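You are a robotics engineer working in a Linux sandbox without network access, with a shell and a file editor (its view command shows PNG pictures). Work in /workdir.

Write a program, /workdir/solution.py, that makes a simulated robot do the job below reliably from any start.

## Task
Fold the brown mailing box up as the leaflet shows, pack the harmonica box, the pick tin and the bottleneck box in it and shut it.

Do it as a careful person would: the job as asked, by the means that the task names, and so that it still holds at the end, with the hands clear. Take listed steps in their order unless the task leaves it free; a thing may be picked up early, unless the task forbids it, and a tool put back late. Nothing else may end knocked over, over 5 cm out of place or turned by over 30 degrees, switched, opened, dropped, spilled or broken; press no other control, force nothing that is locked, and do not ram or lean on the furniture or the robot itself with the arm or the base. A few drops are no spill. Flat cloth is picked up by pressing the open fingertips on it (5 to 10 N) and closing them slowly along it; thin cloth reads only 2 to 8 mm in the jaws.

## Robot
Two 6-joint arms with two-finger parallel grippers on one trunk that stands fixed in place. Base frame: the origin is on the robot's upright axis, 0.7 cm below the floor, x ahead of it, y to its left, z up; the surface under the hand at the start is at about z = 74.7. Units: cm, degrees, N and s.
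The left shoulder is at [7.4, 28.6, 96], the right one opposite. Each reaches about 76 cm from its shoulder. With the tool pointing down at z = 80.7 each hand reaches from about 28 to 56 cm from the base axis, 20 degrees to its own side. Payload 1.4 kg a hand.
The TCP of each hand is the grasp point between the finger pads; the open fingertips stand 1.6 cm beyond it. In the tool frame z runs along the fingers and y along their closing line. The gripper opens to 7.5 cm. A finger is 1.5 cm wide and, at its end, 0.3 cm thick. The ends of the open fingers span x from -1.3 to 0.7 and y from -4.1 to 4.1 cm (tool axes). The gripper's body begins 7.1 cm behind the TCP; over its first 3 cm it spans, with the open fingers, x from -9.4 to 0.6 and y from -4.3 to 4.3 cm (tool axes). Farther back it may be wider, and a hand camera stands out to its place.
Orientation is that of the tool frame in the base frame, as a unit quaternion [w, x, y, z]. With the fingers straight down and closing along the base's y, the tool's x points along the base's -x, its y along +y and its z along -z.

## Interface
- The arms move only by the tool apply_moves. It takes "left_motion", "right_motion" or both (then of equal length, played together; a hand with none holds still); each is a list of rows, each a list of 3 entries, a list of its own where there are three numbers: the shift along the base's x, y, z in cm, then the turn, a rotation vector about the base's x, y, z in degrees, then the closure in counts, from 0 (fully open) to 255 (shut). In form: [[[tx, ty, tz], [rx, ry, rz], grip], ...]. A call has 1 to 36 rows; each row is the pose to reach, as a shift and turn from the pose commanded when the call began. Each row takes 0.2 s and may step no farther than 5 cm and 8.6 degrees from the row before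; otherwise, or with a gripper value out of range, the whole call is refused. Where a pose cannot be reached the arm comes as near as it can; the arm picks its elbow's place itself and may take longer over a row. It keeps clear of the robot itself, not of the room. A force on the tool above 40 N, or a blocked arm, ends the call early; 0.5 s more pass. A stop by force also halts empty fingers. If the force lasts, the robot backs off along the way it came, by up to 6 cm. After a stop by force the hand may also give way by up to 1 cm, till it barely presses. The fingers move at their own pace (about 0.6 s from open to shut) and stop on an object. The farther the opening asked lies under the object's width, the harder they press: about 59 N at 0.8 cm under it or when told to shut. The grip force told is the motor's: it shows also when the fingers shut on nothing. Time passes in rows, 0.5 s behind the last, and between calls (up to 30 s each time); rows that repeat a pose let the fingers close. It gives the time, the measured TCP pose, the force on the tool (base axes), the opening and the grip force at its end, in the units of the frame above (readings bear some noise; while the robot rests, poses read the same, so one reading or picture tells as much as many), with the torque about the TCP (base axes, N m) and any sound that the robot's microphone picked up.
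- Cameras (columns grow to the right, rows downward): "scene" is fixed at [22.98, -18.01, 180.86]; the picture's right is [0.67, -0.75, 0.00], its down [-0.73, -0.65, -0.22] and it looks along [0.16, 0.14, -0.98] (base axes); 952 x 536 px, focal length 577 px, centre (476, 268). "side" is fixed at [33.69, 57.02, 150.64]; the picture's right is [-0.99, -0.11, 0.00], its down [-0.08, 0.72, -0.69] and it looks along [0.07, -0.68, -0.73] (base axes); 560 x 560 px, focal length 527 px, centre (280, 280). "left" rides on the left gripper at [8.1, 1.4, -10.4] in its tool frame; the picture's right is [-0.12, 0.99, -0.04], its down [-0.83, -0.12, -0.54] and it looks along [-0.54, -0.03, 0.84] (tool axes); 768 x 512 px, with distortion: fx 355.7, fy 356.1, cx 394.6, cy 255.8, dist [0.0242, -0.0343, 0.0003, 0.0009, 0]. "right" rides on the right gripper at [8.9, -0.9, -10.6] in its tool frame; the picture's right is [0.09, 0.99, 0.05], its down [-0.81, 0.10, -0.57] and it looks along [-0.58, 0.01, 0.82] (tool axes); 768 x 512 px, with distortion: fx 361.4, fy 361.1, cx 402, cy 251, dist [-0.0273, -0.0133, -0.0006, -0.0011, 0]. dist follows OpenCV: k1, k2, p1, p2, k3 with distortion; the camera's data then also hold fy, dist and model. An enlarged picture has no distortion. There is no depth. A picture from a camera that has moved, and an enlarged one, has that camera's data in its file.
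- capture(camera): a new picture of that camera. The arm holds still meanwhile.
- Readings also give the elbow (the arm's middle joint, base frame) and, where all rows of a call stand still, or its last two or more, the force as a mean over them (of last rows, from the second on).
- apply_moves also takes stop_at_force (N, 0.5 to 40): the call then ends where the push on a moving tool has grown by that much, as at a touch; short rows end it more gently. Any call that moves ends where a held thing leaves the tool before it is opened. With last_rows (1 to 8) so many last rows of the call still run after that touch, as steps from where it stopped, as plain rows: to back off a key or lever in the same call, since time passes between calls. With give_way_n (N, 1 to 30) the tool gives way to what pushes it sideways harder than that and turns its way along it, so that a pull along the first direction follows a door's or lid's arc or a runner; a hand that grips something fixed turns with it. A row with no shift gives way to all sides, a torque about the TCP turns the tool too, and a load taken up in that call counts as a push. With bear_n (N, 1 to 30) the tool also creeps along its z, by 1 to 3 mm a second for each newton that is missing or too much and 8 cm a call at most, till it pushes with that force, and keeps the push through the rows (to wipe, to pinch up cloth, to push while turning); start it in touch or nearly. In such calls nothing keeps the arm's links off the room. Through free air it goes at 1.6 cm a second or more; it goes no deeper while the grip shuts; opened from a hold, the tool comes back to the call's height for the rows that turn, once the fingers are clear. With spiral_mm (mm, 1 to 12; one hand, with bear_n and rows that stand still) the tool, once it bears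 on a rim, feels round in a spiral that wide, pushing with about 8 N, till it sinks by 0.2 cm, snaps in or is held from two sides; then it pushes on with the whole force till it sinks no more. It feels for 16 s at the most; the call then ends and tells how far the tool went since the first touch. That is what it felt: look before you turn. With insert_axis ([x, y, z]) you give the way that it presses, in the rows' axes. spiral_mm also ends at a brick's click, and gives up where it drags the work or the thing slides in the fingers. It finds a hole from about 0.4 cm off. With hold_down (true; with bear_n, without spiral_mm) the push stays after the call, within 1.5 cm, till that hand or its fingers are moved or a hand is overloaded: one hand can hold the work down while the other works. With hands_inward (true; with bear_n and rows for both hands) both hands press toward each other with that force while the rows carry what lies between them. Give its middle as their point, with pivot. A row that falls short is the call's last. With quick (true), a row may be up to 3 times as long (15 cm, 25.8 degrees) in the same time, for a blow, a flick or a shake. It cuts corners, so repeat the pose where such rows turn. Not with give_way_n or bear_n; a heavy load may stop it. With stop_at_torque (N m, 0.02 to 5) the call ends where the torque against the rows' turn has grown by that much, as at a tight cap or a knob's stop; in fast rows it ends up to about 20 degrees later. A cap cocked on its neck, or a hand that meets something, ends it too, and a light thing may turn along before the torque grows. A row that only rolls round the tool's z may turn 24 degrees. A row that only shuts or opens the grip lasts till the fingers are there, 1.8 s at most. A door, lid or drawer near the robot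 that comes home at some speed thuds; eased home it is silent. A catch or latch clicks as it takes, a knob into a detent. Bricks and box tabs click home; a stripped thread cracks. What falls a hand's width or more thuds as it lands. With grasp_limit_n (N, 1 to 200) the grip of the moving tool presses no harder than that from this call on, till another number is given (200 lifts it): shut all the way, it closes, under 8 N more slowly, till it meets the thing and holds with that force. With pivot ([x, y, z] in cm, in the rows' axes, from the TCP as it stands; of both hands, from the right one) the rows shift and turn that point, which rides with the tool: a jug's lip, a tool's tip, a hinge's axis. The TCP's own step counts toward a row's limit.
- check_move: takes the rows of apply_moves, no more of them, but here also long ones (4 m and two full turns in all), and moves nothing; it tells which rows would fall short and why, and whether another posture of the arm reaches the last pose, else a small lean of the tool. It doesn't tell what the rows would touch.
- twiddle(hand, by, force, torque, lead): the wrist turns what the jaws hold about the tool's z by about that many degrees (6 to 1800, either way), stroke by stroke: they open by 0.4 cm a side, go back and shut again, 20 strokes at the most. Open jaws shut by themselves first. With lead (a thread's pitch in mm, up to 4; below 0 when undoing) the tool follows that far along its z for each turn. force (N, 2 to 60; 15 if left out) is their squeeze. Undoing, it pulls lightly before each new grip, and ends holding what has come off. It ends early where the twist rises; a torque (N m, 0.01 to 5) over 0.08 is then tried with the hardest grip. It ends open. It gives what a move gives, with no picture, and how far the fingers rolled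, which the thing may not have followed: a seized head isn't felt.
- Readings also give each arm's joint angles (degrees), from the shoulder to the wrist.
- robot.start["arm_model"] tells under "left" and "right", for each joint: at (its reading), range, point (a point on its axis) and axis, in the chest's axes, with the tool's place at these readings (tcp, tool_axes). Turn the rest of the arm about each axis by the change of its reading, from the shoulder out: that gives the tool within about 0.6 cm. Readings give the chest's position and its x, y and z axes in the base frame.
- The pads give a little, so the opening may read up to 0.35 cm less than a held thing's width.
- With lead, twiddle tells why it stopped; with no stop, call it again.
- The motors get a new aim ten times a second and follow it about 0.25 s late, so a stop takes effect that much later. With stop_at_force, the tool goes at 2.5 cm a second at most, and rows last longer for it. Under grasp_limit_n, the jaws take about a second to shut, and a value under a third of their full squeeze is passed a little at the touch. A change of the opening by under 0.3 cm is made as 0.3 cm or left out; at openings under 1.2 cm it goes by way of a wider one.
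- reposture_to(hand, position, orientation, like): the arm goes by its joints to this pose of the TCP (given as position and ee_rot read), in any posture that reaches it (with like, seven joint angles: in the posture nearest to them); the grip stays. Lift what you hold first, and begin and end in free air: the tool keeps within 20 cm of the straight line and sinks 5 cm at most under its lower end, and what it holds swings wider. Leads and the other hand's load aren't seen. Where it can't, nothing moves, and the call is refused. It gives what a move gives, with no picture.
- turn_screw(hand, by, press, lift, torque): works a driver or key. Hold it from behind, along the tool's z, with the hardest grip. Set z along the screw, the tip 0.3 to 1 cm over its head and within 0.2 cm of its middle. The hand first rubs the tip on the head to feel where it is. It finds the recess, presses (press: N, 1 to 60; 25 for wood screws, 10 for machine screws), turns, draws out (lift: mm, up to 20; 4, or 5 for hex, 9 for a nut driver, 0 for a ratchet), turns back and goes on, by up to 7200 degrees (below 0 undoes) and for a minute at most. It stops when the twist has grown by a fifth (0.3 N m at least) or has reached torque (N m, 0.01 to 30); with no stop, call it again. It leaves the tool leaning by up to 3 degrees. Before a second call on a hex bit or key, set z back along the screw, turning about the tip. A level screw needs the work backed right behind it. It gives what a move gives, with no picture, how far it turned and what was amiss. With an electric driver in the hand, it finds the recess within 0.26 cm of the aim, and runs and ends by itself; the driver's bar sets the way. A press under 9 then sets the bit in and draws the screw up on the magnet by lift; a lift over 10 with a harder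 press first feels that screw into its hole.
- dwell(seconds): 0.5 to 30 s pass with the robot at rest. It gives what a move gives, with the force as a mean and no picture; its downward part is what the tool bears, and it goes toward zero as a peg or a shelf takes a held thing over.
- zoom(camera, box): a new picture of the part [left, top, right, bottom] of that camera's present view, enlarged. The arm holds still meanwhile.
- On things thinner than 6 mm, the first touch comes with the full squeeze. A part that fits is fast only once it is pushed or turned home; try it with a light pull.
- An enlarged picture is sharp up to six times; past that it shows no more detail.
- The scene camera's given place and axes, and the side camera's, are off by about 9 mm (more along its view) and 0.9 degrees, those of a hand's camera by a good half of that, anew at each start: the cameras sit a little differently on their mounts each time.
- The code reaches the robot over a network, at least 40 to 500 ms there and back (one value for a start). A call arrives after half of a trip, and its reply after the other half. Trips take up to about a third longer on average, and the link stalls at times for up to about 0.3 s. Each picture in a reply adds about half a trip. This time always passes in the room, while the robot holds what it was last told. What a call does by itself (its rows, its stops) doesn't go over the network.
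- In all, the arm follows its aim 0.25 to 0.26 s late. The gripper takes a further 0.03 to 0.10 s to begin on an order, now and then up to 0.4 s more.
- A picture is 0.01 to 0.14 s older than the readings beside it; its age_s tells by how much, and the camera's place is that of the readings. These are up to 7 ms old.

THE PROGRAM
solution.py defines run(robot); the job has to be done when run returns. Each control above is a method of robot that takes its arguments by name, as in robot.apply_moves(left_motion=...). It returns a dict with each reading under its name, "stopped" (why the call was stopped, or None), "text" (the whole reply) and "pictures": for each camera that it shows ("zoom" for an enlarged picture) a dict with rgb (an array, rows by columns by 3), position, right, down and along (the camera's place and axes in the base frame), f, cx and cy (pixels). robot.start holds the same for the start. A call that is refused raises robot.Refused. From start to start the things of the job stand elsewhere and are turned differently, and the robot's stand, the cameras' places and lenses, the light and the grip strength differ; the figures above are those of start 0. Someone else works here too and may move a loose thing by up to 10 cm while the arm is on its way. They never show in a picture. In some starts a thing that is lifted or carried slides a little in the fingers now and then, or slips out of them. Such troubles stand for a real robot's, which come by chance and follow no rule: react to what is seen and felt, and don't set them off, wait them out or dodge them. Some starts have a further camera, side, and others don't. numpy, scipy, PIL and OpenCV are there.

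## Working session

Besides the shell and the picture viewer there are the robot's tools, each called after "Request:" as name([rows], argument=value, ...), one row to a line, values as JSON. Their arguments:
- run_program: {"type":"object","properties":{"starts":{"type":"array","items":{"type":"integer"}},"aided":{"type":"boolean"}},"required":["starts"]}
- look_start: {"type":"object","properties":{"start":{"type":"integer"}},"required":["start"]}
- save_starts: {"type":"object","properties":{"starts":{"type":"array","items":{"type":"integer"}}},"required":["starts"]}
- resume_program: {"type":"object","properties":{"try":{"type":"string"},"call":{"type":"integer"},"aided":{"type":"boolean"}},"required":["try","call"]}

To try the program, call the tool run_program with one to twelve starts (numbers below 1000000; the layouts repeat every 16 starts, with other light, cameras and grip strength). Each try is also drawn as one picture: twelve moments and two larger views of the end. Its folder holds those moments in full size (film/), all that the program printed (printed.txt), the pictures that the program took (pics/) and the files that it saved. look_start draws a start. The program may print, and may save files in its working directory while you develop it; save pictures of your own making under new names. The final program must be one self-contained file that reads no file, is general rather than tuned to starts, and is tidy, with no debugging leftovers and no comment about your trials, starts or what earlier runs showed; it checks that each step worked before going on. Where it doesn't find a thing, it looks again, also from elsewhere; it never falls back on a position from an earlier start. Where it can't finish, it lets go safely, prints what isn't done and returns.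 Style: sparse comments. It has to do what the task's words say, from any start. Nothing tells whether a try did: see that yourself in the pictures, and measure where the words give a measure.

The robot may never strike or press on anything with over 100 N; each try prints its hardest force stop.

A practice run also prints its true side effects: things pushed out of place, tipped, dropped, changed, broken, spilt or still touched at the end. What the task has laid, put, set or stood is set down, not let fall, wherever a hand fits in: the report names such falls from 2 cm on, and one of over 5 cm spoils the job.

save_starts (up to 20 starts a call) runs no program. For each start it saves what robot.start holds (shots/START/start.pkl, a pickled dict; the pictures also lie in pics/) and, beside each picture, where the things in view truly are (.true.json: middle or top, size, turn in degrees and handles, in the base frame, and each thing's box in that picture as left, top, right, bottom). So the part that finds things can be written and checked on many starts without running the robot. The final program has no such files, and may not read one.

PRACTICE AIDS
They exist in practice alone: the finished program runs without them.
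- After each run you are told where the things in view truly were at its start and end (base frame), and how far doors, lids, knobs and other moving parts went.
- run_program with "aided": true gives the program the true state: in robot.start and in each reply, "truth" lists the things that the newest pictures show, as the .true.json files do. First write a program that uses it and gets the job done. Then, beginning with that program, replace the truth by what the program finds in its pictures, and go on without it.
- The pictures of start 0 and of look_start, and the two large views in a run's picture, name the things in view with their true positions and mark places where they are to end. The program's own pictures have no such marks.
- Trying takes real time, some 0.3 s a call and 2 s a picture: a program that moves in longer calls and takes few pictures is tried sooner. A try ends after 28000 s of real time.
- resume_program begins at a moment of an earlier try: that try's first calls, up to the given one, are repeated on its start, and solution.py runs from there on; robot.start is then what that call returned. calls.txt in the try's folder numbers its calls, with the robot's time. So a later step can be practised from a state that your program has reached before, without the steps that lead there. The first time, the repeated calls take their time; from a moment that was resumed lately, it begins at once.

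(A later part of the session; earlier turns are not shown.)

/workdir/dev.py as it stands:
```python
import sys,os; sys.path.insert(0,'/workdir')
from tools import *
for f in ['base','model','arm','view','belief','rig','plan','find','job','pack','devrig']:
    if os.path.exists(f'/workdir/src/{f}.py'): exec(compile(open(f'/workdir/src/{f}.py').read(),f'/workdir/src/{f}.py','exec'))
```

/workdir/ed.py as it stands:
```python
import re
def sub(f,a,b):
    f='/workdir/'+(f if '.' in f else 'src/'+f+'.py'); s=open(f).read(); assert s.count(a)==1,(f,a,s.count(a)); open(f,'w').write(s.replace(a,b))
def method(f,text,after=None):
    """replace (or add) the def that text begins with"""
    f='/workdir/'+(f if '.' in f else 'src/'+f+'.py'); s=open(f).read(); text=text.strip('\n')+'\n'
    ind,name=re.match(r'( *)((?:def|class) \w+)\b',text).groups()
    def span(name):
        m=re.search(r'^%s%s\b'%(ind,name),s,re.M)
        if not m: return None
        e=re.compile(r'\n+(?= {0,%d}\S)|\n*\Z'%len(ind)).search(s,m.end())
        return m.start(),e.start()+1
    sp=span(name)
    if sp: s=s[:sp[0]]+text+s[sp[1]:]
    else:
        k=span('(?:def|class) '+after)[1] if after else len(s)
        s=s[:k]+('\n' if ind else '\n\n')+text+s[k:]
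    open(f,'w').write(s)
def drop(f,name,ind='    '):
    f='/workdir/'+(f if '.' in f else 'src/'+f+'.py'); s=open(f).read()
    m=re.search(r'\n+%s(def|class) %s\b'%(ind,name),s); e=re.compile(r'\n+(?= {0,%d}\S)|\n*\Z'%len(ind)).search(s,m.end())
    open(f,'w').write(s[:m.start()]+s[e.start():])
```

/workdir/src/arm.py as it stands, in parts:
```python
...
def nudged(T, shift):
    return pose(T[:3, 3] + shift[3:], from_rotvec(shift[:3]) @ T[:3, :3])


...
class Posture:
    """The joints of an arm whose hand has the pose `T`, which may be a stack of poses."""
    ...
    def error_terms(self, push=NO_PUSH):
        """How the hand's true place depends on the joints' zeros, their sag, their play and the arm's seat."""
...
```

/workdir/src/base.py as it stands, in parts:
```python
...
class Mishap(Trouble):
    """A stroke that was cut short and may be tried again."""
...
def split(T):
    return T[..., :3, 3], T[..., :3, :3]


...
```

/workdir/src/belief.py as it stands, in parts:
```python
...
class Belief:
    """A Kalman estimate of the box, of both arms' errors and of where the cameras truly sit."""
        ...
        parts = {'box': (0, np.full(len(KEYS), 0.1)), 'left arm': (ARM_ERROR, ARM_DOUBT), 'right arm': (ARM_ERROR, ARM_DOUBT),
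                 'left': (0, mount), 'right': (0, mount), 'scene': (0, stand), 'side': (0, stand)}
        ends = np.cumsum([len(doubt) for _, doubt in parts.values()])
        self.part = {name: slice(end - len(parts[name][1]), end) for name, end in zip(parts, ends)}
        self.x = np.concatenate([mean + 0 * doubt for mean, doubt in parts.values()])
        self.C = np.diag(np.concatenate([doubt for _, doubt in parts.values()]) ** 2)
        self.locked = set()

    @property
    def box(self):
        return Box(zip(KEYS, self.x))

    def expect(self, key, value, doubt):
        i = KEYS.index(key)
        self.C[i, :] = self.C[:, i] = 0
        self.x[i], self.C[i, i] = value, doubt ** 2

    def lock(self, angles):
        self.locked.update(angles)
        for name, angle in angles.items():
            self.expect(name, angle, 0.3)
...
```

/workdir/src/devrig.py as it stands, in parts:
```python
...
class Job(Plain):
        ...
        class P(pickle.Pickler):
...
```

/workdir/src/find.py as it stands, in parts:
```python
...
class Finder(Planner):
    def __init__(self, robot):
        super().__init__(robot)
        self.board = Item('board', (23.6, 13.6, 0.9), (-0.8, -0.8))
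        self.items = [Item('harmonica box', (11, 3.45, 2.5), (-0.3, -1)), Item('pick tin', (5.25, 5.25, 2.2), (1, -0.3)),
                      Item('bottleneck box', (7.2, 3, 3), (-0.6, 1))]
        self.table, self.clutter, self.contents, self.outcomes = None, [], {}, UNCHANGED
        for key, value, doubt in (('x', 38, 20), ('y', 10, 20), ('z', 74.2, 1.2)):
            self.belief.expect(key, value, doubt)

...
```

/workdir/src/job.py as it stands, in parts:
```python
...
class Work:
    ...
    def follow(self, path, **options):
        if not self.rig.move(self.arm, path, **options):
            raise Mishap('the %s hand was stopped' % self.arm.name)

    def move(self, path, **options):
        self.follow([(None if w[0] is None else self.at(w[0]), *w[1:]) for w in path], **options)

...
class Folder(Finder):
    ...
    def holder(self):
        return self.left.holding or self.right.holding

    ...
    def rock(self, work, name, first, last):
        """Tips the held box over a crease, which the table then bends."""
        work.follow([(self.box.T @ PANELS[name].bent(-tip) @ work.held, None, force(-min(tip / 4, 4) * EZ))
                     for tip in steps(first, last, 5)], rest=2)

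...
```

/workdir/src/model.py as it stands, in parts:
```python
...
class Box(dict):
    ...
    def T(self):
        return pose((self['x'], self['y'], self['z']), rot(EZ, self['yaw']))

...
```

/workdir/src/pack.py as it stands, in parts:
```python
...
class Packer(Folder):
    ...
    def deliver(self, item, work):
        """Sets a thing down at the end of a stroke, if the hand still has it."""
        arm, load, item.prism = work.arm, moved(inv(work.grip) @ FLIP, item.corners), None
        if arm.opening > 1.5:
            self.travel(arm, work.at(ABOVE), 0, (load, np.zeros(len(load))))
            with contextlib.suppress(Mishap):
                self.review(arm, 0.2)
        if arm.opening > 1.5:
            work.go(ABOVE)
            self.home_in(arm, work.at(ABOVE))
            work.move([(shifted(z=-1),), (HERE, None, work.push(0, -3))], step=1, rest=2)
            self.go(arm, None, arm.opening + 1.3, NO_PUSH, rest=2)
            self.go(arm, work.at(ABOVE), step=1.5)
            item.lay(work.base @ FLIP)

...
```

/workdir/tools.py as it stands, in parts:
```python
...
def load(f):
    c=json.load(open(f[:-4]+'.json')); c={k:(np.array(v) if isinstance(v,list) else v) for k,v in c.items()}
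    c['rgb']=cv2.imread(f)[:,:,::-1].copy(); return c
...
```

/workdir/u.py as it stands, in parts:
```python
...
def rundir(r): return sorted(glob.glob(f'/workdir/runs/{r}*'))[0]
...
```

```bash
cd /workdir && cat > t3.py <<'E'
"""moves in the base frame: wanted end, read"""
from u import *
run=sys.argv[1]; a,b=int(sys.argv[2]),int(sys.argv[3])
f=open(rundir(run)+'/moves.pkl','rb')
x=None
for g in sorted(glob.glob(rundir(run)+'/i0*.pkl')):
    if int(g[-8:-4])<=a+5: d=pickle.load(open(g,'rb'))
t=d['truth'][d['item']]; print(d['item'],t['centre'],t['yaw'],t['foot_top_z'],t.get('size'))
part=Belief().part
while True:
    try: m=pickle.load(f)
    except EOFError: break
    if a<=m['n']<=b:
        e=d['x'][part[('left' if m['side']>0 else 'right')+' arm']]; P=Posture(m['side'],m['read']); T=nudged(m['read'],P.error_terms(m['rows'][-1][2])@e)
        zs=[r[0][2,3] for r in m['rows']]; k=int(np.argmin(zs))
        print(m['n'],m['tag'],len(m['rows']),'low',m['rows'][k][0][:3,3].round(1),'end',m['rows'][-1][0][:3,3].round(1),'is',T[:3,3].round(1),'z',T[:3,2].round(2),'y',T[:3,1].round(1),'F',np.round(m['Fm']),m['w'])
E
./py t3.py 084_start9 476 484; ./py t3.py 084_start9 633 642; ./lg 084_start9 130 '.664. spot' | head -24; ./lg 084_start13 130 'MARK fold_wings' | head -24
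```

```text
harmonica box [67.7, 13.6, 77.0] -152.0 [75.8, 78.3] [10.3, 3.2, 2.4]
476 draw 6 low [46.9  8.9 83.7] end [64.  13.2 86.5] is [63.9 13.3 86.9] z [ 0.6  -0.38 -0.7 ] y [0.5 0.8 0. ] F [ 4. -1.  0.] 1.26
479 draw 2 low [66.  12.9 81.9] end [66.  12.9 81.9] is [65.7 12.8 81.9] z [ 0.6  -0.37 -0.71] y [ 0.5  0.9 -0. ] F [ 5. -1. -0.] 0.0
480 draw 1 low [66.3 13.  81.8] end [66.3 13.  81.8] is [66.1 12.8 82.1] z [ 0.61 -0.37 -0.7 ] y [ 0.5  0.9 -0. ] F [-6.  2. -0.] 0.0
481 draw 1 low [66.1 13.1 81.5] end [66.1 13.1 81.5] is [66.1 12.8 82. ] z [ 0.61 -0.37 -0.7 ] y [ 0.5  0.9 -0. ] F [-1.  0.  1.] 0.0
482 draw 15 low [66.  12.9 78.4] end [62.5 10.9 78.4] is [60.1 11.8 75.2] z [ 0.54 -0.34 -0.78] y [ 0.5  0.9 -0. ] F [-2.  1.  2.] 0.0
483 draw 3 low [62.5 10.9 81. ] end [62.5 10.9 86.4] is [62.4 11.1 85.7] z [ 0.6  -0.36 -0.71] y [ 0.5  0.9 -0. ] F [-9.  2. -1.] 0.0
harmonica box [67.7, 13.5, 77.0] -152.0 [75.8, 78.3] [10.3, 3.2, 2.4]
634 draw 1 low [64.1 13.8 86.5] end [64.1 13.8 86.5] is [64.1 13.8 86.8] z [ 0.6  -0.38 -0.7 ] y [0.5 0.8 0. ] F [-8.  1. -1.] 0.0
637 draw 2 low [65.9 12.9 81.9] end [65.9 12.9 81.9] is [65.7 12.8 82. ] z [ 0.6  -0.36 -0.71] y [ 0.5  0.9 -0. ] F [-1.  0.  2.] 0.0
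638 draw 1 low [66.  12.9 81.7] end [66.  12.9 81.7] is [65.8 12.9 81.9] z [ 0.6  -0.36 -0.71] y [ 0.5  0.9 -0. ] F [-3.  1. -0.] 0.0
639 draw 15 low [65.9 12.9 78.4] end [62.4 10.9 78.4] is [60.5 11.7 76.4] z [ 0.55 -0.35 -0.76] y [ 0.5  0.9 -0. ] F [2. 0. 2.] 0.0
640 draw 3 low [62.4 10.9 81. ] end [62.4 10.9 86.4] is [62.3 10.7 86.4] z [ 0.61 -0.36 -0.71] y [ 0.5  0.9 -0. ] F [-1.  1. -3.] 0.0
runs/084_start9
   [664] spot harm sc+le [41.7  2.2 75.3] err [-0.4 -0.2  0.1] +0 
   [667] spot pick le+sc [71.3  3.3 75.9] err [-0.5 -0.4  0.1]  
   MISHAP draw the pick tin has moved
[671] draw: 
   [674] spot pick le+sc [71.4  3.4 75.9] err [-0.4 -0.3  0.1]  
   [680] spot pick sc+le [70.7  3.2 75.9] err [-0.5 -0.5  0.1]  
   [683] spot pick le+sc [70.8  3.2 75.9] err [-0.4 -0.5  0.1]  
   [689] spot pick sc+le LOST
   [692] spot pick sc+le LOST
   [695] spot pick sc+le [69.2  2.8 75.9] err [ 1.9 -0.8  1.2]  TILT88
   [698] spot pick le+sc [67.3  2.8 75.9] err [-0.  -0.8  1.2]  TILT88
   [704] spot pick sc+le [64.5  7.  75.9] err [-0.6  0.1  0.1]  TILT180
TROUBLE draw Trouble('the pick tin is not in the box')
runs/084_start13
   [391] spot harm sc [ 72.9 -11.4  75.7] err [0.3 0.7 0.2] +2 
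   [392] spot pick sc [ 74.1 -19.   75.7] err [0.1 0.9 0.2]  
   [393] spot bott sc [ 74.2 -27.4  75.7] err [0.2 0.8 0.2] -1 
   [396] spot harm ri+sc [ 72.5 -11.4  75.7] err [-0.1  0.7  0.2] +2 
   [403] spot harm sc+ri [ 70.3 -11.   75.7] err [-0.2  1.   0.2] -2 
   [406] spot harm ri+sc [ 70.3 -11.   75.7] err [-0.2  1.   0.2] -2 
   [412] spot harm sc+ri [ 68.7 -10.6  75.7] err [-0.1  1.   0.2] +0 
   [415] spot harm ri+sc [ 68.4 -11.   75.7] err [-0.4  0.6  0.2] +0 
[424] pack harm: 
[432] pack harm: BE+=85
   [434] spot harm sc+ri [43.8 -1.5 75.1] err [0.1 0.5 0.1] -0 
   [437] spot pick ri+sc [ 73.8 -19.3  75.7] err [-0.2  0.6  0.2]  
   [444] spot pick sc+ri [ 73.6 -18.   75.7] err [-0.3  0.4  0.2]  
   [447] spot pick ri+sc [ 73.7 -18.1  75.7] err [-0.2  0.3  0.2]  
   [453] spot pick sc+ri [ 73.6 -18.   75.7] err [-0.3  0.5  0.2]  
   [456] spot pick ri+sc [ 73.6 -18.   75.7] err [-0.3  0.5  0.2]  
   [463] spot pick sc+ri [ 71.  -17.9  75.7] err [0.2 1.4 1. ]  TILT88
   [466] spot pick ri+sc LOST
   [467] spot pick sc LOST
   [470] spot pick sc+ri [ 71.1 -18.6  75.7] err [0.3 0.7 1. ]  TILT88
   MISHAP draw the pick tin has moved
[474] draw: B=28 W+=90(83)
   [477] spot pick ri+sc [ 71.  -18.   75.7] err [0.2 1.3 1. ]  TILT88
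```

```bash
cd /workdir && cat dry.py && cat > t4.py <<'E'
import json,glob,numpy as np
for k in range(16):
  for j in (k,k+16):
    T={t['name']:t for f in glob.glob(f'shots/{j}/pics/*scene*.true.json') for t in (lambda d:d if isinstance(d,list) else d.get('things',d))(json.load(open(f)))}
    s=''
    for n,t in T.items():
        if any(w in n for w in('harm','pick','bottle','board')):
            x,y,_=t['centre']; r=min((np.hypot(x-6,y-30*s_),np.degrees(np.arctan2(y-30*s_,x-6))) for s_ in(1,-1))
            s+=' %s(%.0f,%.0f r%.0f a%+.0f)'%(n[:4],x,y,r[0],(t['yaw']-r[1]+90)%180-90)
    print(j,s)
E
python3 t4.py
```

```text
"""Kinematic dry run on a layout: no pictures, strokes do what is expected. 100*k+layout jitters the layout."""
import sys,os,pickle,json,glob,types
from dev import *
os.makedirs('/workdir/tmp/dry',exist_ok=True); os.chdir('/workdir/tmp/dry')
class Fake:
    Refused=OSError
    def __init__(s,k):
        s.seed=k//100; k%=100
        s.start=pickle.load(open(f'/workdir/shots/{k}/start.pkl','rb')); s.k=k
        s.start['truth']=[t for f in glob.glob(f'/workdir/shots/{k}/**/*.true.json',recursive=True) for t in json.load(open(f))['things']]
class Dry(Job):
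    rows=0; loud=False
    def log(s,*a): print(*a,end='\n' if s.loud or 'why' in a[0] else '; ')
    def call(s,*a,**k): return {'text':'','stopped':None}
    def play(s,arm,rows,options,resumes):
        rows=[(arm.as_read(T,p),o,p) for T,o,p in rows]
        prev=arm.sent
        for T,_,push in rows:
            P=Posture(arm.side,T).pushing(push); d=between(prev@pose(-TIP),P@pose(-TIP)); prev=P; s.rows+=1
            if norm(d[3:])>5 or norm(d[:3])>8.6: s.log('LONG ROW',s.tag,d)
            if arm.ease(P)<-0.3: s.log('TIGHT',s.tag,'%.2f'%arm.ease(P),Posture(arm.side,P).q.round()); break
        arm.wanted,arm.wanted_opening,arm.push=rows[-1]; arm.reading=arm.wanted; arm.sent=Posture(arm.side,arm.wanted).pushing(arm.push); s.rows+=4
        arm.opening=max(arm.wanted_opening,s.width if s.tag.startswith('pack ') else 0.3)
        return True
    def survey(s):
        T=truebox(s.truth)
        for k in STATE[:4]: s.belief.expect(k,T[k],0.1)
        v=s.placed(s.fixed['scene'],'scene'); s.belief.weigh([v],[(0,{})]); s.map_table(v)
        for it in s.items: t=s.truth[it.name]; it.lay(lying(*t['centre'][:2],t['foot_top_z'][0],t['yaw']))
        s.find_board(v); mid=np.mean([it.place for it in s.items],0); d=(mid-s.board.place)*[1,1,0]
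        if norm(d)>3.5: s.log('BOARD OFF',d)
        if s.robot.seed:
            r=np.random.default_rng(s.robot.seed*100+s.robot.k); a=r.uniform(-12,12); M=lying(r.uniform(-3,3),r.uniform(-8,8),0,0)@lying(35,0,0,a)@shifted(-35)
            for it in s.items+[s.board]: it.lay(M@it.T@turned(EZ,r.uniform(0,180)*(it.name[:3]=='bot')))
            for p in s.clutter+[s.table]: p.normals=p.normals@M[:2,:2].T; p.offsets=p.offsets+p.normals@M[:2,3]
            s.belief.x[:2]=(M@s.box.T)[:2,3]; s.belief.x[3]+=a
        s.log('at %.0f,%.0f,%.0f'%tuple(s.belief.x[[0,1,3]]))
        for a in s.arms: s.park(a)
    def look(s,*a,**k): return 1
    def spot(s,item,*a,**k):
        item.lay(pose(s.ground(item.place),item.T[:3,:3])); return True
    def mark(s,name): pass
    def seat_tabs(s,w): w.go(spot(-0.33,1.7),1,NO_PUSH); s.clicks=1
    def review(s,arm,*a,**k):
        for n,v in s.outcomes[0][1].items(): s.belief.expect(n,v-(3 if s.tag.startswith(('stand','overbend S')) else 0),1)
        s.outcomes=UNCHANGED
    def carry(s,goal):
        h=s.holder; tag=s.tag; super().carry(goal); s.log('%s->%.0f,%.0f,%.0f%s'%(tag,s.box['x'],s.box['y'],s.box['yaw'],'H'*bool(h)))
    def set_hands(s,o):
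        if o.score<FAIR: s.log('LOW %s %.2f'%(s.tag,o.score))
        return Plain.set_hands(s,o)
    def begin(s,*strokes):
        try: return super().begin(*strokes)
        except Trouble as e:
            if s.loud:
                for st in strokes: why(s,st)
            raise
    def pack(s,item,o,*a):
        s.width=item.size[1]; s.log('%s %s t%.0f %.2f'%(item.name[:4],o.arm.name[0],np.degrees(np.arccos(o.grip[2,2])),o.score)); super().pack(item,o,*a)
    def approach(s,item,o): s.last=o; s.it=item,item.T; return super().approach(item,o)
    def draw(s,items):
        super().draw(items); item,was=s.it; st=s.last.stroke.stages[1]; s.log(('DRAW ' if st.press else 'HOOK ')+item.name[:4],'%.2f'%s.last.score)
        if not st.press: item.lay(pose((was[:3,3]+item.place)/2,rot(EZ,np.sign(st.T[0,3]*st.T[1,3])*250/item.size[0])@was[:3,:3]))
if __name__=='__main__':
  for k in sys.argv[1:]:
    if k=='-v': Dry.loud=True; continue
    print('==',k,end=': '); g=Dry(Fake(int(k))); t=time.time()
    try:
        for n in STAGES: getattr(g,n)()
    except Trouble as e: pass
    print('t=%.0f cpu=%.0f'%(g.rows*.2,time.time()-t),flush=True)
0  harm(46,-37 r41 a-7) pick(47,-29 r41 a+27) bott(54,-25 r48 a-74)
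16  harm(46,-37 r41 a-7) pick(47,-29 r41 a+27) bott(54,-25 r48 a-74) orde(51,-31 r45 a-23)
1  harm(60,7 r59 a+7) pick(58,-4 r58 a+62) bott(52,-9 r51 a-15)
17  harm(60,7 r59 a+7) pick(58,-4 r58 a+62) bott(52,-9 r51 a-15)
2  harm(60,9 r58 a+43) pick(64,1 r65 a-27) bott(61,-8 r60 a-79)
18  harm(60,9 r58 a+43) pick(64,1 r65 a-27) bott(61,-8 r60 a-79)
3  harm(50,-8 r50 a-19) pick(51,0 r54 a+23) bott(52,8 r51 a-25)
19  harm(50,-8 r50 a-19) pick(51,0 r54 a+23) bott(52,8 r51 a-25)
4  harm(54,-23 r49 a-46) pick(53,-32 r47 a-56) bott(48,-37 r43 a-16) orde(53,-30 r47 a-13)
20  harm(54,-23 r49 a-46) pick(53,-32 r47 a-56) bott(48,-37 r43 a-16) orde(53,-30 r47 a-13)
5  harm(65,2 r65 a-18) pick(62,-7 r61 a+47) bott(55,-8 r53 a+49) orde(60,-5 r60 a-66)
21  harm(65,2 r65 a-18) pick(62,-7 r61 a+47) bott(55,-8 r53 a+49)
6  harm(72,-26 r66 a+84) pick(66,-31 r60 a+22) bott(58,-28 r52 a+60)
22  harm(72,-26 r66 a+84) pick(66,-31 r60 a+22) bott(58,-28 r52 a+60)
7  harm(67,12 r64 a-6) pick(66,5 r65 a+9) bott(61,-2 r62 a+56)
23  harm(67,12 r64 a-6) pick(66,5 r65 a+9) bott(61,-2 r62 a+56)
8  harm(55,-12 r52 a-5) pick(58,-19 r53 a+38) bott(56,-27 r50 a-56)
24  harm(55,-12 r52 a-5) pick(58,-19 r53 a+38) bott(56,-27 r50 a-56)
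9  harm(68,14 r64 a+43) pick(68,8 r66 a+81) bott(65,-1 r66 a-83)
25  harm(68,14 r64 a+43) pick(68,8 r66 a+81) bott(65,-1 r66 a-83)
10  harm(60,-23 r54 a-32) pick(62,-15 r58 a+7) bott(68,-9 r66 a-35)
26  harm(60,-23 r54 a-32) pick(62,-15 r58 a+7) bott(68,-9 r66 a-35) orde(64,-15 r60 a-33)
11  harm(57,10 r55 a-0) pick(56,4 r56 a+68) bott(52,-4 r53 a-60)
27  harm(57,10 r55 a-0) pick(56,4 r56 a+68) bott(52,-4 r53 a-60)
12  harm(75,-38 r69 a+15) pick(71,-31 r65 a-55) bott(71,-21 r65 a+39)
28  harm(75,-38 r69 a+15) pick(71,-31 r65 a-55) bott(71,-21 r65 a+39)
13  harm(73,-12 r69 a-30) pick(74,-20 r69 a+43) bott(74,-28 r68 a-26)
29  harm(73,-12 r69 a-30) pick(74,-20 r69 a+43) bott(74,-28 r68 a-26)
14  harm(61,-1 r62 a+14) pick(64,-7 r63 a+4) bott(70,-11 r67 a+72)
30  harm(61,-1 r62 a+14) pick(64,-7 r63 a+4) bott(70,-11 r67 a+72)
15  harm(54,-2 r55 a-19) pick(57,-8 r55 a-85) bott(58,-17 r53 a+70)
31  harm(54,-2 r55 a-19) pick(57,-8 r55 a-85) bott(58,-17 r53 a+70)
```

```bash
cd /workdir && ./lg 084_start6 110 'MARK fold_wings' | grep -n harm | head -14; python3 - <<'E'
import json,glob
for t in json.load(open(glob.glob('/workdir/shots/16/pics/*scene*.true.json')[0]))['things']:
    if 'mailing' not in t['name']: print({k:v for k,v in t.items() if k!='box'})
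E
```

```text
2:   [456] spot harm sc+si [ 72.5 -24.6  75.6] err [ 0.9  1.5 -0.2] +1 
22:   [549] spot harm ri+sc [ 72.5 -25.4  75.6] err [ 0.9  0.7 -0.2] +1 
23:   [557] spot harm sc+si+ri [ 70.1 -25.6  75.6] err [ 0.7  0.3 -0.2] +1 
24:   [560] spot harm ri+sc [ 70.1 -25.3  75.6] err [ 0.7  0.6 -0.2] +1 
25:   [568] spot harm sc+si+ri [ 69.1 -25.   75.6] err [ 0.8  0.9 -0.2] +1 
26:   [571] spot harm ri+sc [ 69.  -25.4  75.6] err [ 0.7  0.5 -0.2] +1 
27:   [579] spot harm sc+si+ri [ 68.  -25.2  75.6] err [ 0.7  0.7 -0.2] +2 
28:   [582] spot harm ri+sc [ 67.8 -25.6  75.6] err [ 0.5  0.3 -0.2] +2 
29:   [589] spot harm sc+si+ri [ 67.2 -25.3  75.6] err [ 0.7  0.6 -0.2] +0 
30:   [592] spot harm ri+sc [ 67.3 -25.   75.6] err [ 0.8  0.9 -0.2] +0 
31:   [600] spot harm sc+si+ri [ 66.  -26.1  75.6] err [ 0.7  0.8 -0.2] -2 
32:   [603] spot harm ri+sc [ 65.9 -26.5  75.6] err [ 0.6  0.4 -0.2] +0 
33:   !! [610] pack harm heard: thud / stopped in row 13 (right hand): the held thing left the tool; the commande
34:   [615] pack harm sc+si+ri 0.53
{'name': 'harmonica box', 'centre': [46.2, -37.3, 76.8], 'size': [11.1, 3.5, 2.5], 'yaw': 163.0, 'tilt': 0, 'foot_top_z': [75.6, 78.1]}
{'name': 'pick tin', 'centre': [47.4, -28.8, 76.6], 'size': [5.4, 5.4, 2.1], 'yaw': -151.0, 'tilt': 0, 'foot_top_z': [75.6, 77.7]}
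{'name': 'bottleneck box', 'centre': [53.7, -25.1, 77.2], 'size': [7.7, 3.2, 3.2], 'yaw': 112.0, 'tilt': 0, 'foot_top_z': [75.6, 78.8]}
{'name': 'order board', 'centre': [50.7, -30.7, 75.1], 'size': [14.5, 26.1, 0.9], 'yaw': 156.0, 'tilt': 0, 'foot_top_z': [74.7, 75.6]}
```

```bash
cd /workdir && ./py t3.py 084_start6 561 565 | cut -c1-200; ./py t3.py 084_start6 604 611| cut -c1-200; python3 tools.py -r 084_start6 -n 'n in (559,560,567,602)' -c 4 -H 300
```

```text
harmonica box [69.4, -25.9, 77.0] -111.0 [75.8, 78.2] [11.5, 3.6, 2.4]
561 draw 2 low [ 73.1 -28.8  80.9] end [ 73.1 -28.8  80.9] is [ 72.7 -29.   80.7] z [ 0.7   0.   -0.71] y [-0.7 -0.2 -0.7] F [-6. -1.  2.] 0.0
562 draw 1 low [ 73.5 -28.6  81. ] end [ 73.5 -28.6  81. ] is [ 73.5 -28.8  81.4] z [ 0.71  0.   -0.7 ] y [-0.7 -0.2 -0.7] F [-6. -1.  0.] 0.0
563 draw 1 low [ 73.  -28.7  80.5] end [ 73.  -28.7  80.5] is [ 73.1 -28.8  80.7] z [ 0.71  0.   -0.7 ] y [-0.7 -0.2 -0.7] F [ 2. -1. -1.] 0.0
564 draw 17 low [ 73.1 -28.8  77.4] end [ 67.1 -29.2  77.4] is [ 67.5 -29.3  77.6] z [ 0.72  0.   -0.69] y [-0.7 -0.2 -0.7] F [ 4.  0. -1.] 0.0
565 draw 3 low [ 67.1 -29.2  80. ] end [ 67.1 -29.2  85.4] is [ 67.  -29.2  84.8] z [ 0.7  -0.   -0.71] y [-0.7 -0.2 -0.7] F [ 3. -0. -3.] 0.0
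harmonica box [65.3, -26.9, 77.0] -133.0 [75.8, 78.2] [11.5, 3.6, 2.4]
604 pack harm 3 low [ 66.4 -26.3  79.8] end [ 66.4 -26.3  79.8] is [ 66.2 -26.2  80.1] z [ 0.47  0.24 -0.85] y [-0.7  0.7 -0.2] F [-2. -1.  2.] 6.63
605 pack harm 1 low [ 66.6 -26.3  79.6] end [ 66.6 -26.3  79.6] is [ 66.3 -26.3  80. ] z [ 0.47  0.24 -0.85] y [-0.7  0.7 -0.2] F [-13.   0.  -0.] 6.63
606 pack harm 1 low [ 66.6 -26.2  79.4] end [ 66.6 -26.2  79.4] is [ 66.4 -26.3  79.9] z [ 0.47  0.24 -0.85] y [-0.7  0.7 -0.2] F [-2.  1. -0.] 6.63
607 pack harm 4 low [ 66.4 -26.3  76.3] end [ 66.4 -26.3  76.3] is [ 66.4 -26.3  76.9] z [ 0.48  0.24 -0.85] y [-0.7  0.7 -0.2] F [ 4. -0.  2.] 6.63
608 pack harm 6 low [ 66.4 -26.3  76.3] end [ 66.4 -26.3  76.3] is [ 66.1 -26.2  76.4] z [ 0.46  0.24 -0.85] y [-0.7  0.7 -0.2] F [-1.  0.  0.] 3.84
609 pack harm 5 low [ 66.4 -26.3  77.8] end [ 66.4 -26.3  83.8] is [ 65.8 -26.5  82.9] z [ 0.45  0.24 -0.86] y [-0.7  0.7 -0.2] F [-12.   0.  -3.] 3.84
611 pack harm 3 low [44.1  3.6 83.2] end [44.1  3.6 83.2] is [44.   3.8 83.1] z [ 0.19  0.49 -0.85] y [-1.   0.  -0.2] F [ 3.  3. -0.] 0.0
611 pack harm 14 low [44.1  3.6 83.2] end [44.1  3.6 83.2] is [44.   3.8 83.1] z [ 0.19  0.49 -0.85] y [-1.   0.  -0.2] F [ 3.  3. -0.] 0.0
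/workdir/runs/084_start6 4
```

View /workdir/tmp/v.png

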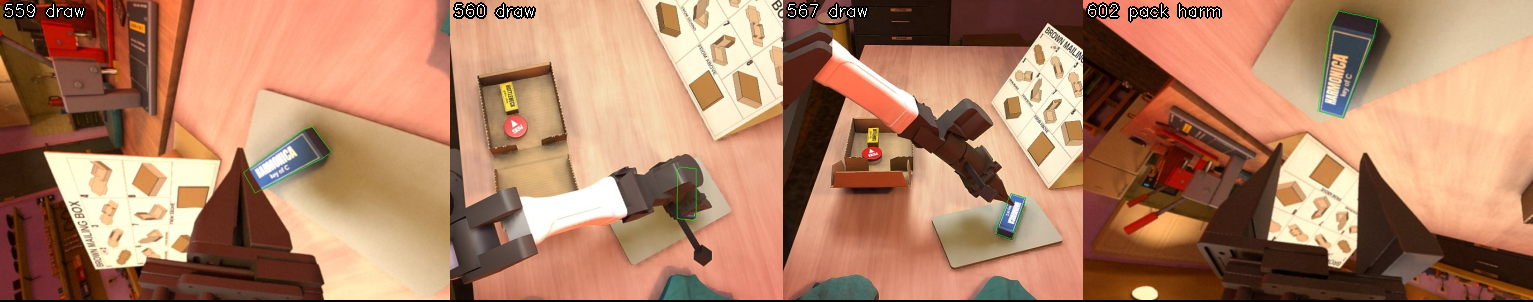

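```bash
cd /workdir && cat > t5.py <<'E'
from u import *
seen={}
for d in sorted(glob.glob('runs/08[0-4]*')):
    fs=sorted(glob.glob(d+'/i0*.pkl'))
    if not fs: continue
    for f in (fs[0],fs[-1]):
        t=pickle.load(open(f,'rb'))['truth'].get('order board')
        if t: seen[d[5:]]=t['size']
print(seen)
E
./py t5.py; grep -h -A12 '"order board"' shots/*/pics/*scene*.true.json | tr -d ' \n' | grep -o '"size":\[[^]]*\]' | sort | uniq -c | head
```

```text
{'080_start7': [15.0, 23.6, 0.9], '081_start0': [14.5, 26.1, 0.9], '081_start14': [13.0, 23.7, 1.0], '081_start4': [13.7, 25.5, 0.8], '081_start5': [13.6, 23.6, 0.9], '083_start0': [14.5, 26.1, 0.9], '083_start12': [13.5, 25.9, 1.0], '083_start5': [13.6, 23.6, 0.9], '083_start9': [14.4, 23.1, 0.9], '084_start0': [14.5, 26.1, 0.9], '084_start10': [15.0, 24.3, 0.9], '084_start11': [13.1, 24.2, 0.9], '084_start13': [13.3, 24.0, 0.9], '084_start15': [13.2, 26.3, 0.9], '084_start6': [14.1, 25.6, 0.9], '084_start8': [13.6, 26.3, 1.0], '084_start9': [14.4, 23.1, 0.9]}
      1 "size":[10.5,3.3,2.4]
      1 "size":[11.1,3.5,2.5]
      1 "size":[11.5,3.6,2.4]
      2 "size":[11.5,3.6,2.6]
      1 "size":[13.6,23.6,0.9]
      2 "size":[13.7,25.5,0.8]
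      1 "size":[14.5,26.1,0.9]
      5 "size":[14.6,14.6]
      1 "size":[15.0,24.3,0.9]
      5 "size":[17.3,18.3,0.3]
```

```bash
cd /workdir && cat > e1.py <<'E'
from ed import *
sub('find',"(23.6, 13.6, 0.9)","(24.8, 14, 0.9)")
# lost hold
sub('job',"""            raise Mishap('the %s hand was stopped' % self.arm.name)
""","""            raise Mishap('the %s hand was stopped' % self.arm.name)
        if self.rig.holder and self.rig.holder.arm.empty:
            raise Mishap('the box has slipped')
""")
method('arm','''
    @property
    def empty(self):
        return self.opening < 0.08
''' .replace("    @property\n",""),after='aim')
sub('arm',"    def empty(self)","    @property\n    def empty(self)")
sub('pack',"""            with contextlib.suppress(Mishap):
                self.rock(work, 'back', self.box['tip'], 0)
""","""            with contextlib.suppress(Mishap):
                self.rock(work, 'back', self.box['tip'], self.box['tip'] * arm.empty)
""")
E
./py e1.py; grep -h "left the tool" runs/084_start*/log.txt | cut -c1-150 | head -20; cat > t6.py <<'E'
from u import *
import collections
W=collections.defaultdict(list)
for d in sorted(glob.glob('runs/08[34]*')):
    f=open(d+'/moves.pkl','rb')
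    while True:
        try: m=pickle.load(f)
        except EOFError: break
        if m['tag'].split()[:1] and m['tag'].split()[0] in('lift_front','lift_back','lay_lid','carry') and m['rows'][-1][1]==0 and m['rows'][-1][0][2,3]<92: W[d[5:]].append(m['w'])
for d in W: print(d,sorted(set(w for w in W[d] if w<0.5)))
E
./py t6.py
```

```text
   !! [252] lift_back stopped in row 12 (left hand): the held thing left the tool; the commanded pose is now the measured one
   !! [467] pack harm stopped in row 4 (left hand): the held thing left the tool; the commanded pose is now the measured one
   !! [532] pack bott stopped in row 5 (left hand): the held thing left the tool; the commanded pose is now the measured one
   !! [549] pack bott stopped in row 5 (left hand): the held thing left the tool; the commanded pose is now the measured one
   !! [414] stand_up W+ stopped in row 10 (right hand): the held thing left the tool; the commanded pose is now the measured one
   !! [468] pack pick stopped in row 5 (right hand): the held thing left the tool; the commanded pose is now the measured one
   !! [513] pack bott stopped in row 5 (right hand): the held thing left the tool; the commanded pose is now the measured one
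   !! [610] pack harm heard: thud / stopped in row 13 (right hand): the held thing left the tool; the commanded pose is now the measured one
083_start0 [0.0, 0.19]
083_start1 [0.0, 0.21]
083_start10 [0.0, 0.21]
083_start12 [0.0, 0.2]
083_start13 [0.0, 0.2]
083_start2 [0.0, 0.21]
083_start3 [0.0, 0.2]
083_start5 [0.0, 0.2]
083_start6 [0.0, 0.2]
083_start9 [0.0, 0.2, 0.22]
084_start0 [0.0, 0.19, 0.22]
084_start1 [0.0, 0.21]
084_start10 [0.0, 0.21]
084_start11 [0.0, 0.21]
084_start13 [0.0, 0.2]
084_start15 [0.0, 0.22]
084_start2 [0.0, 0.21]
084_start3 [0.0, 0.2]
084_start6 [0.0, 0.2]
084_start8 [0.0, 0.03, 0.22]
084_start9 [0.0, 0.2, 0.22]
```

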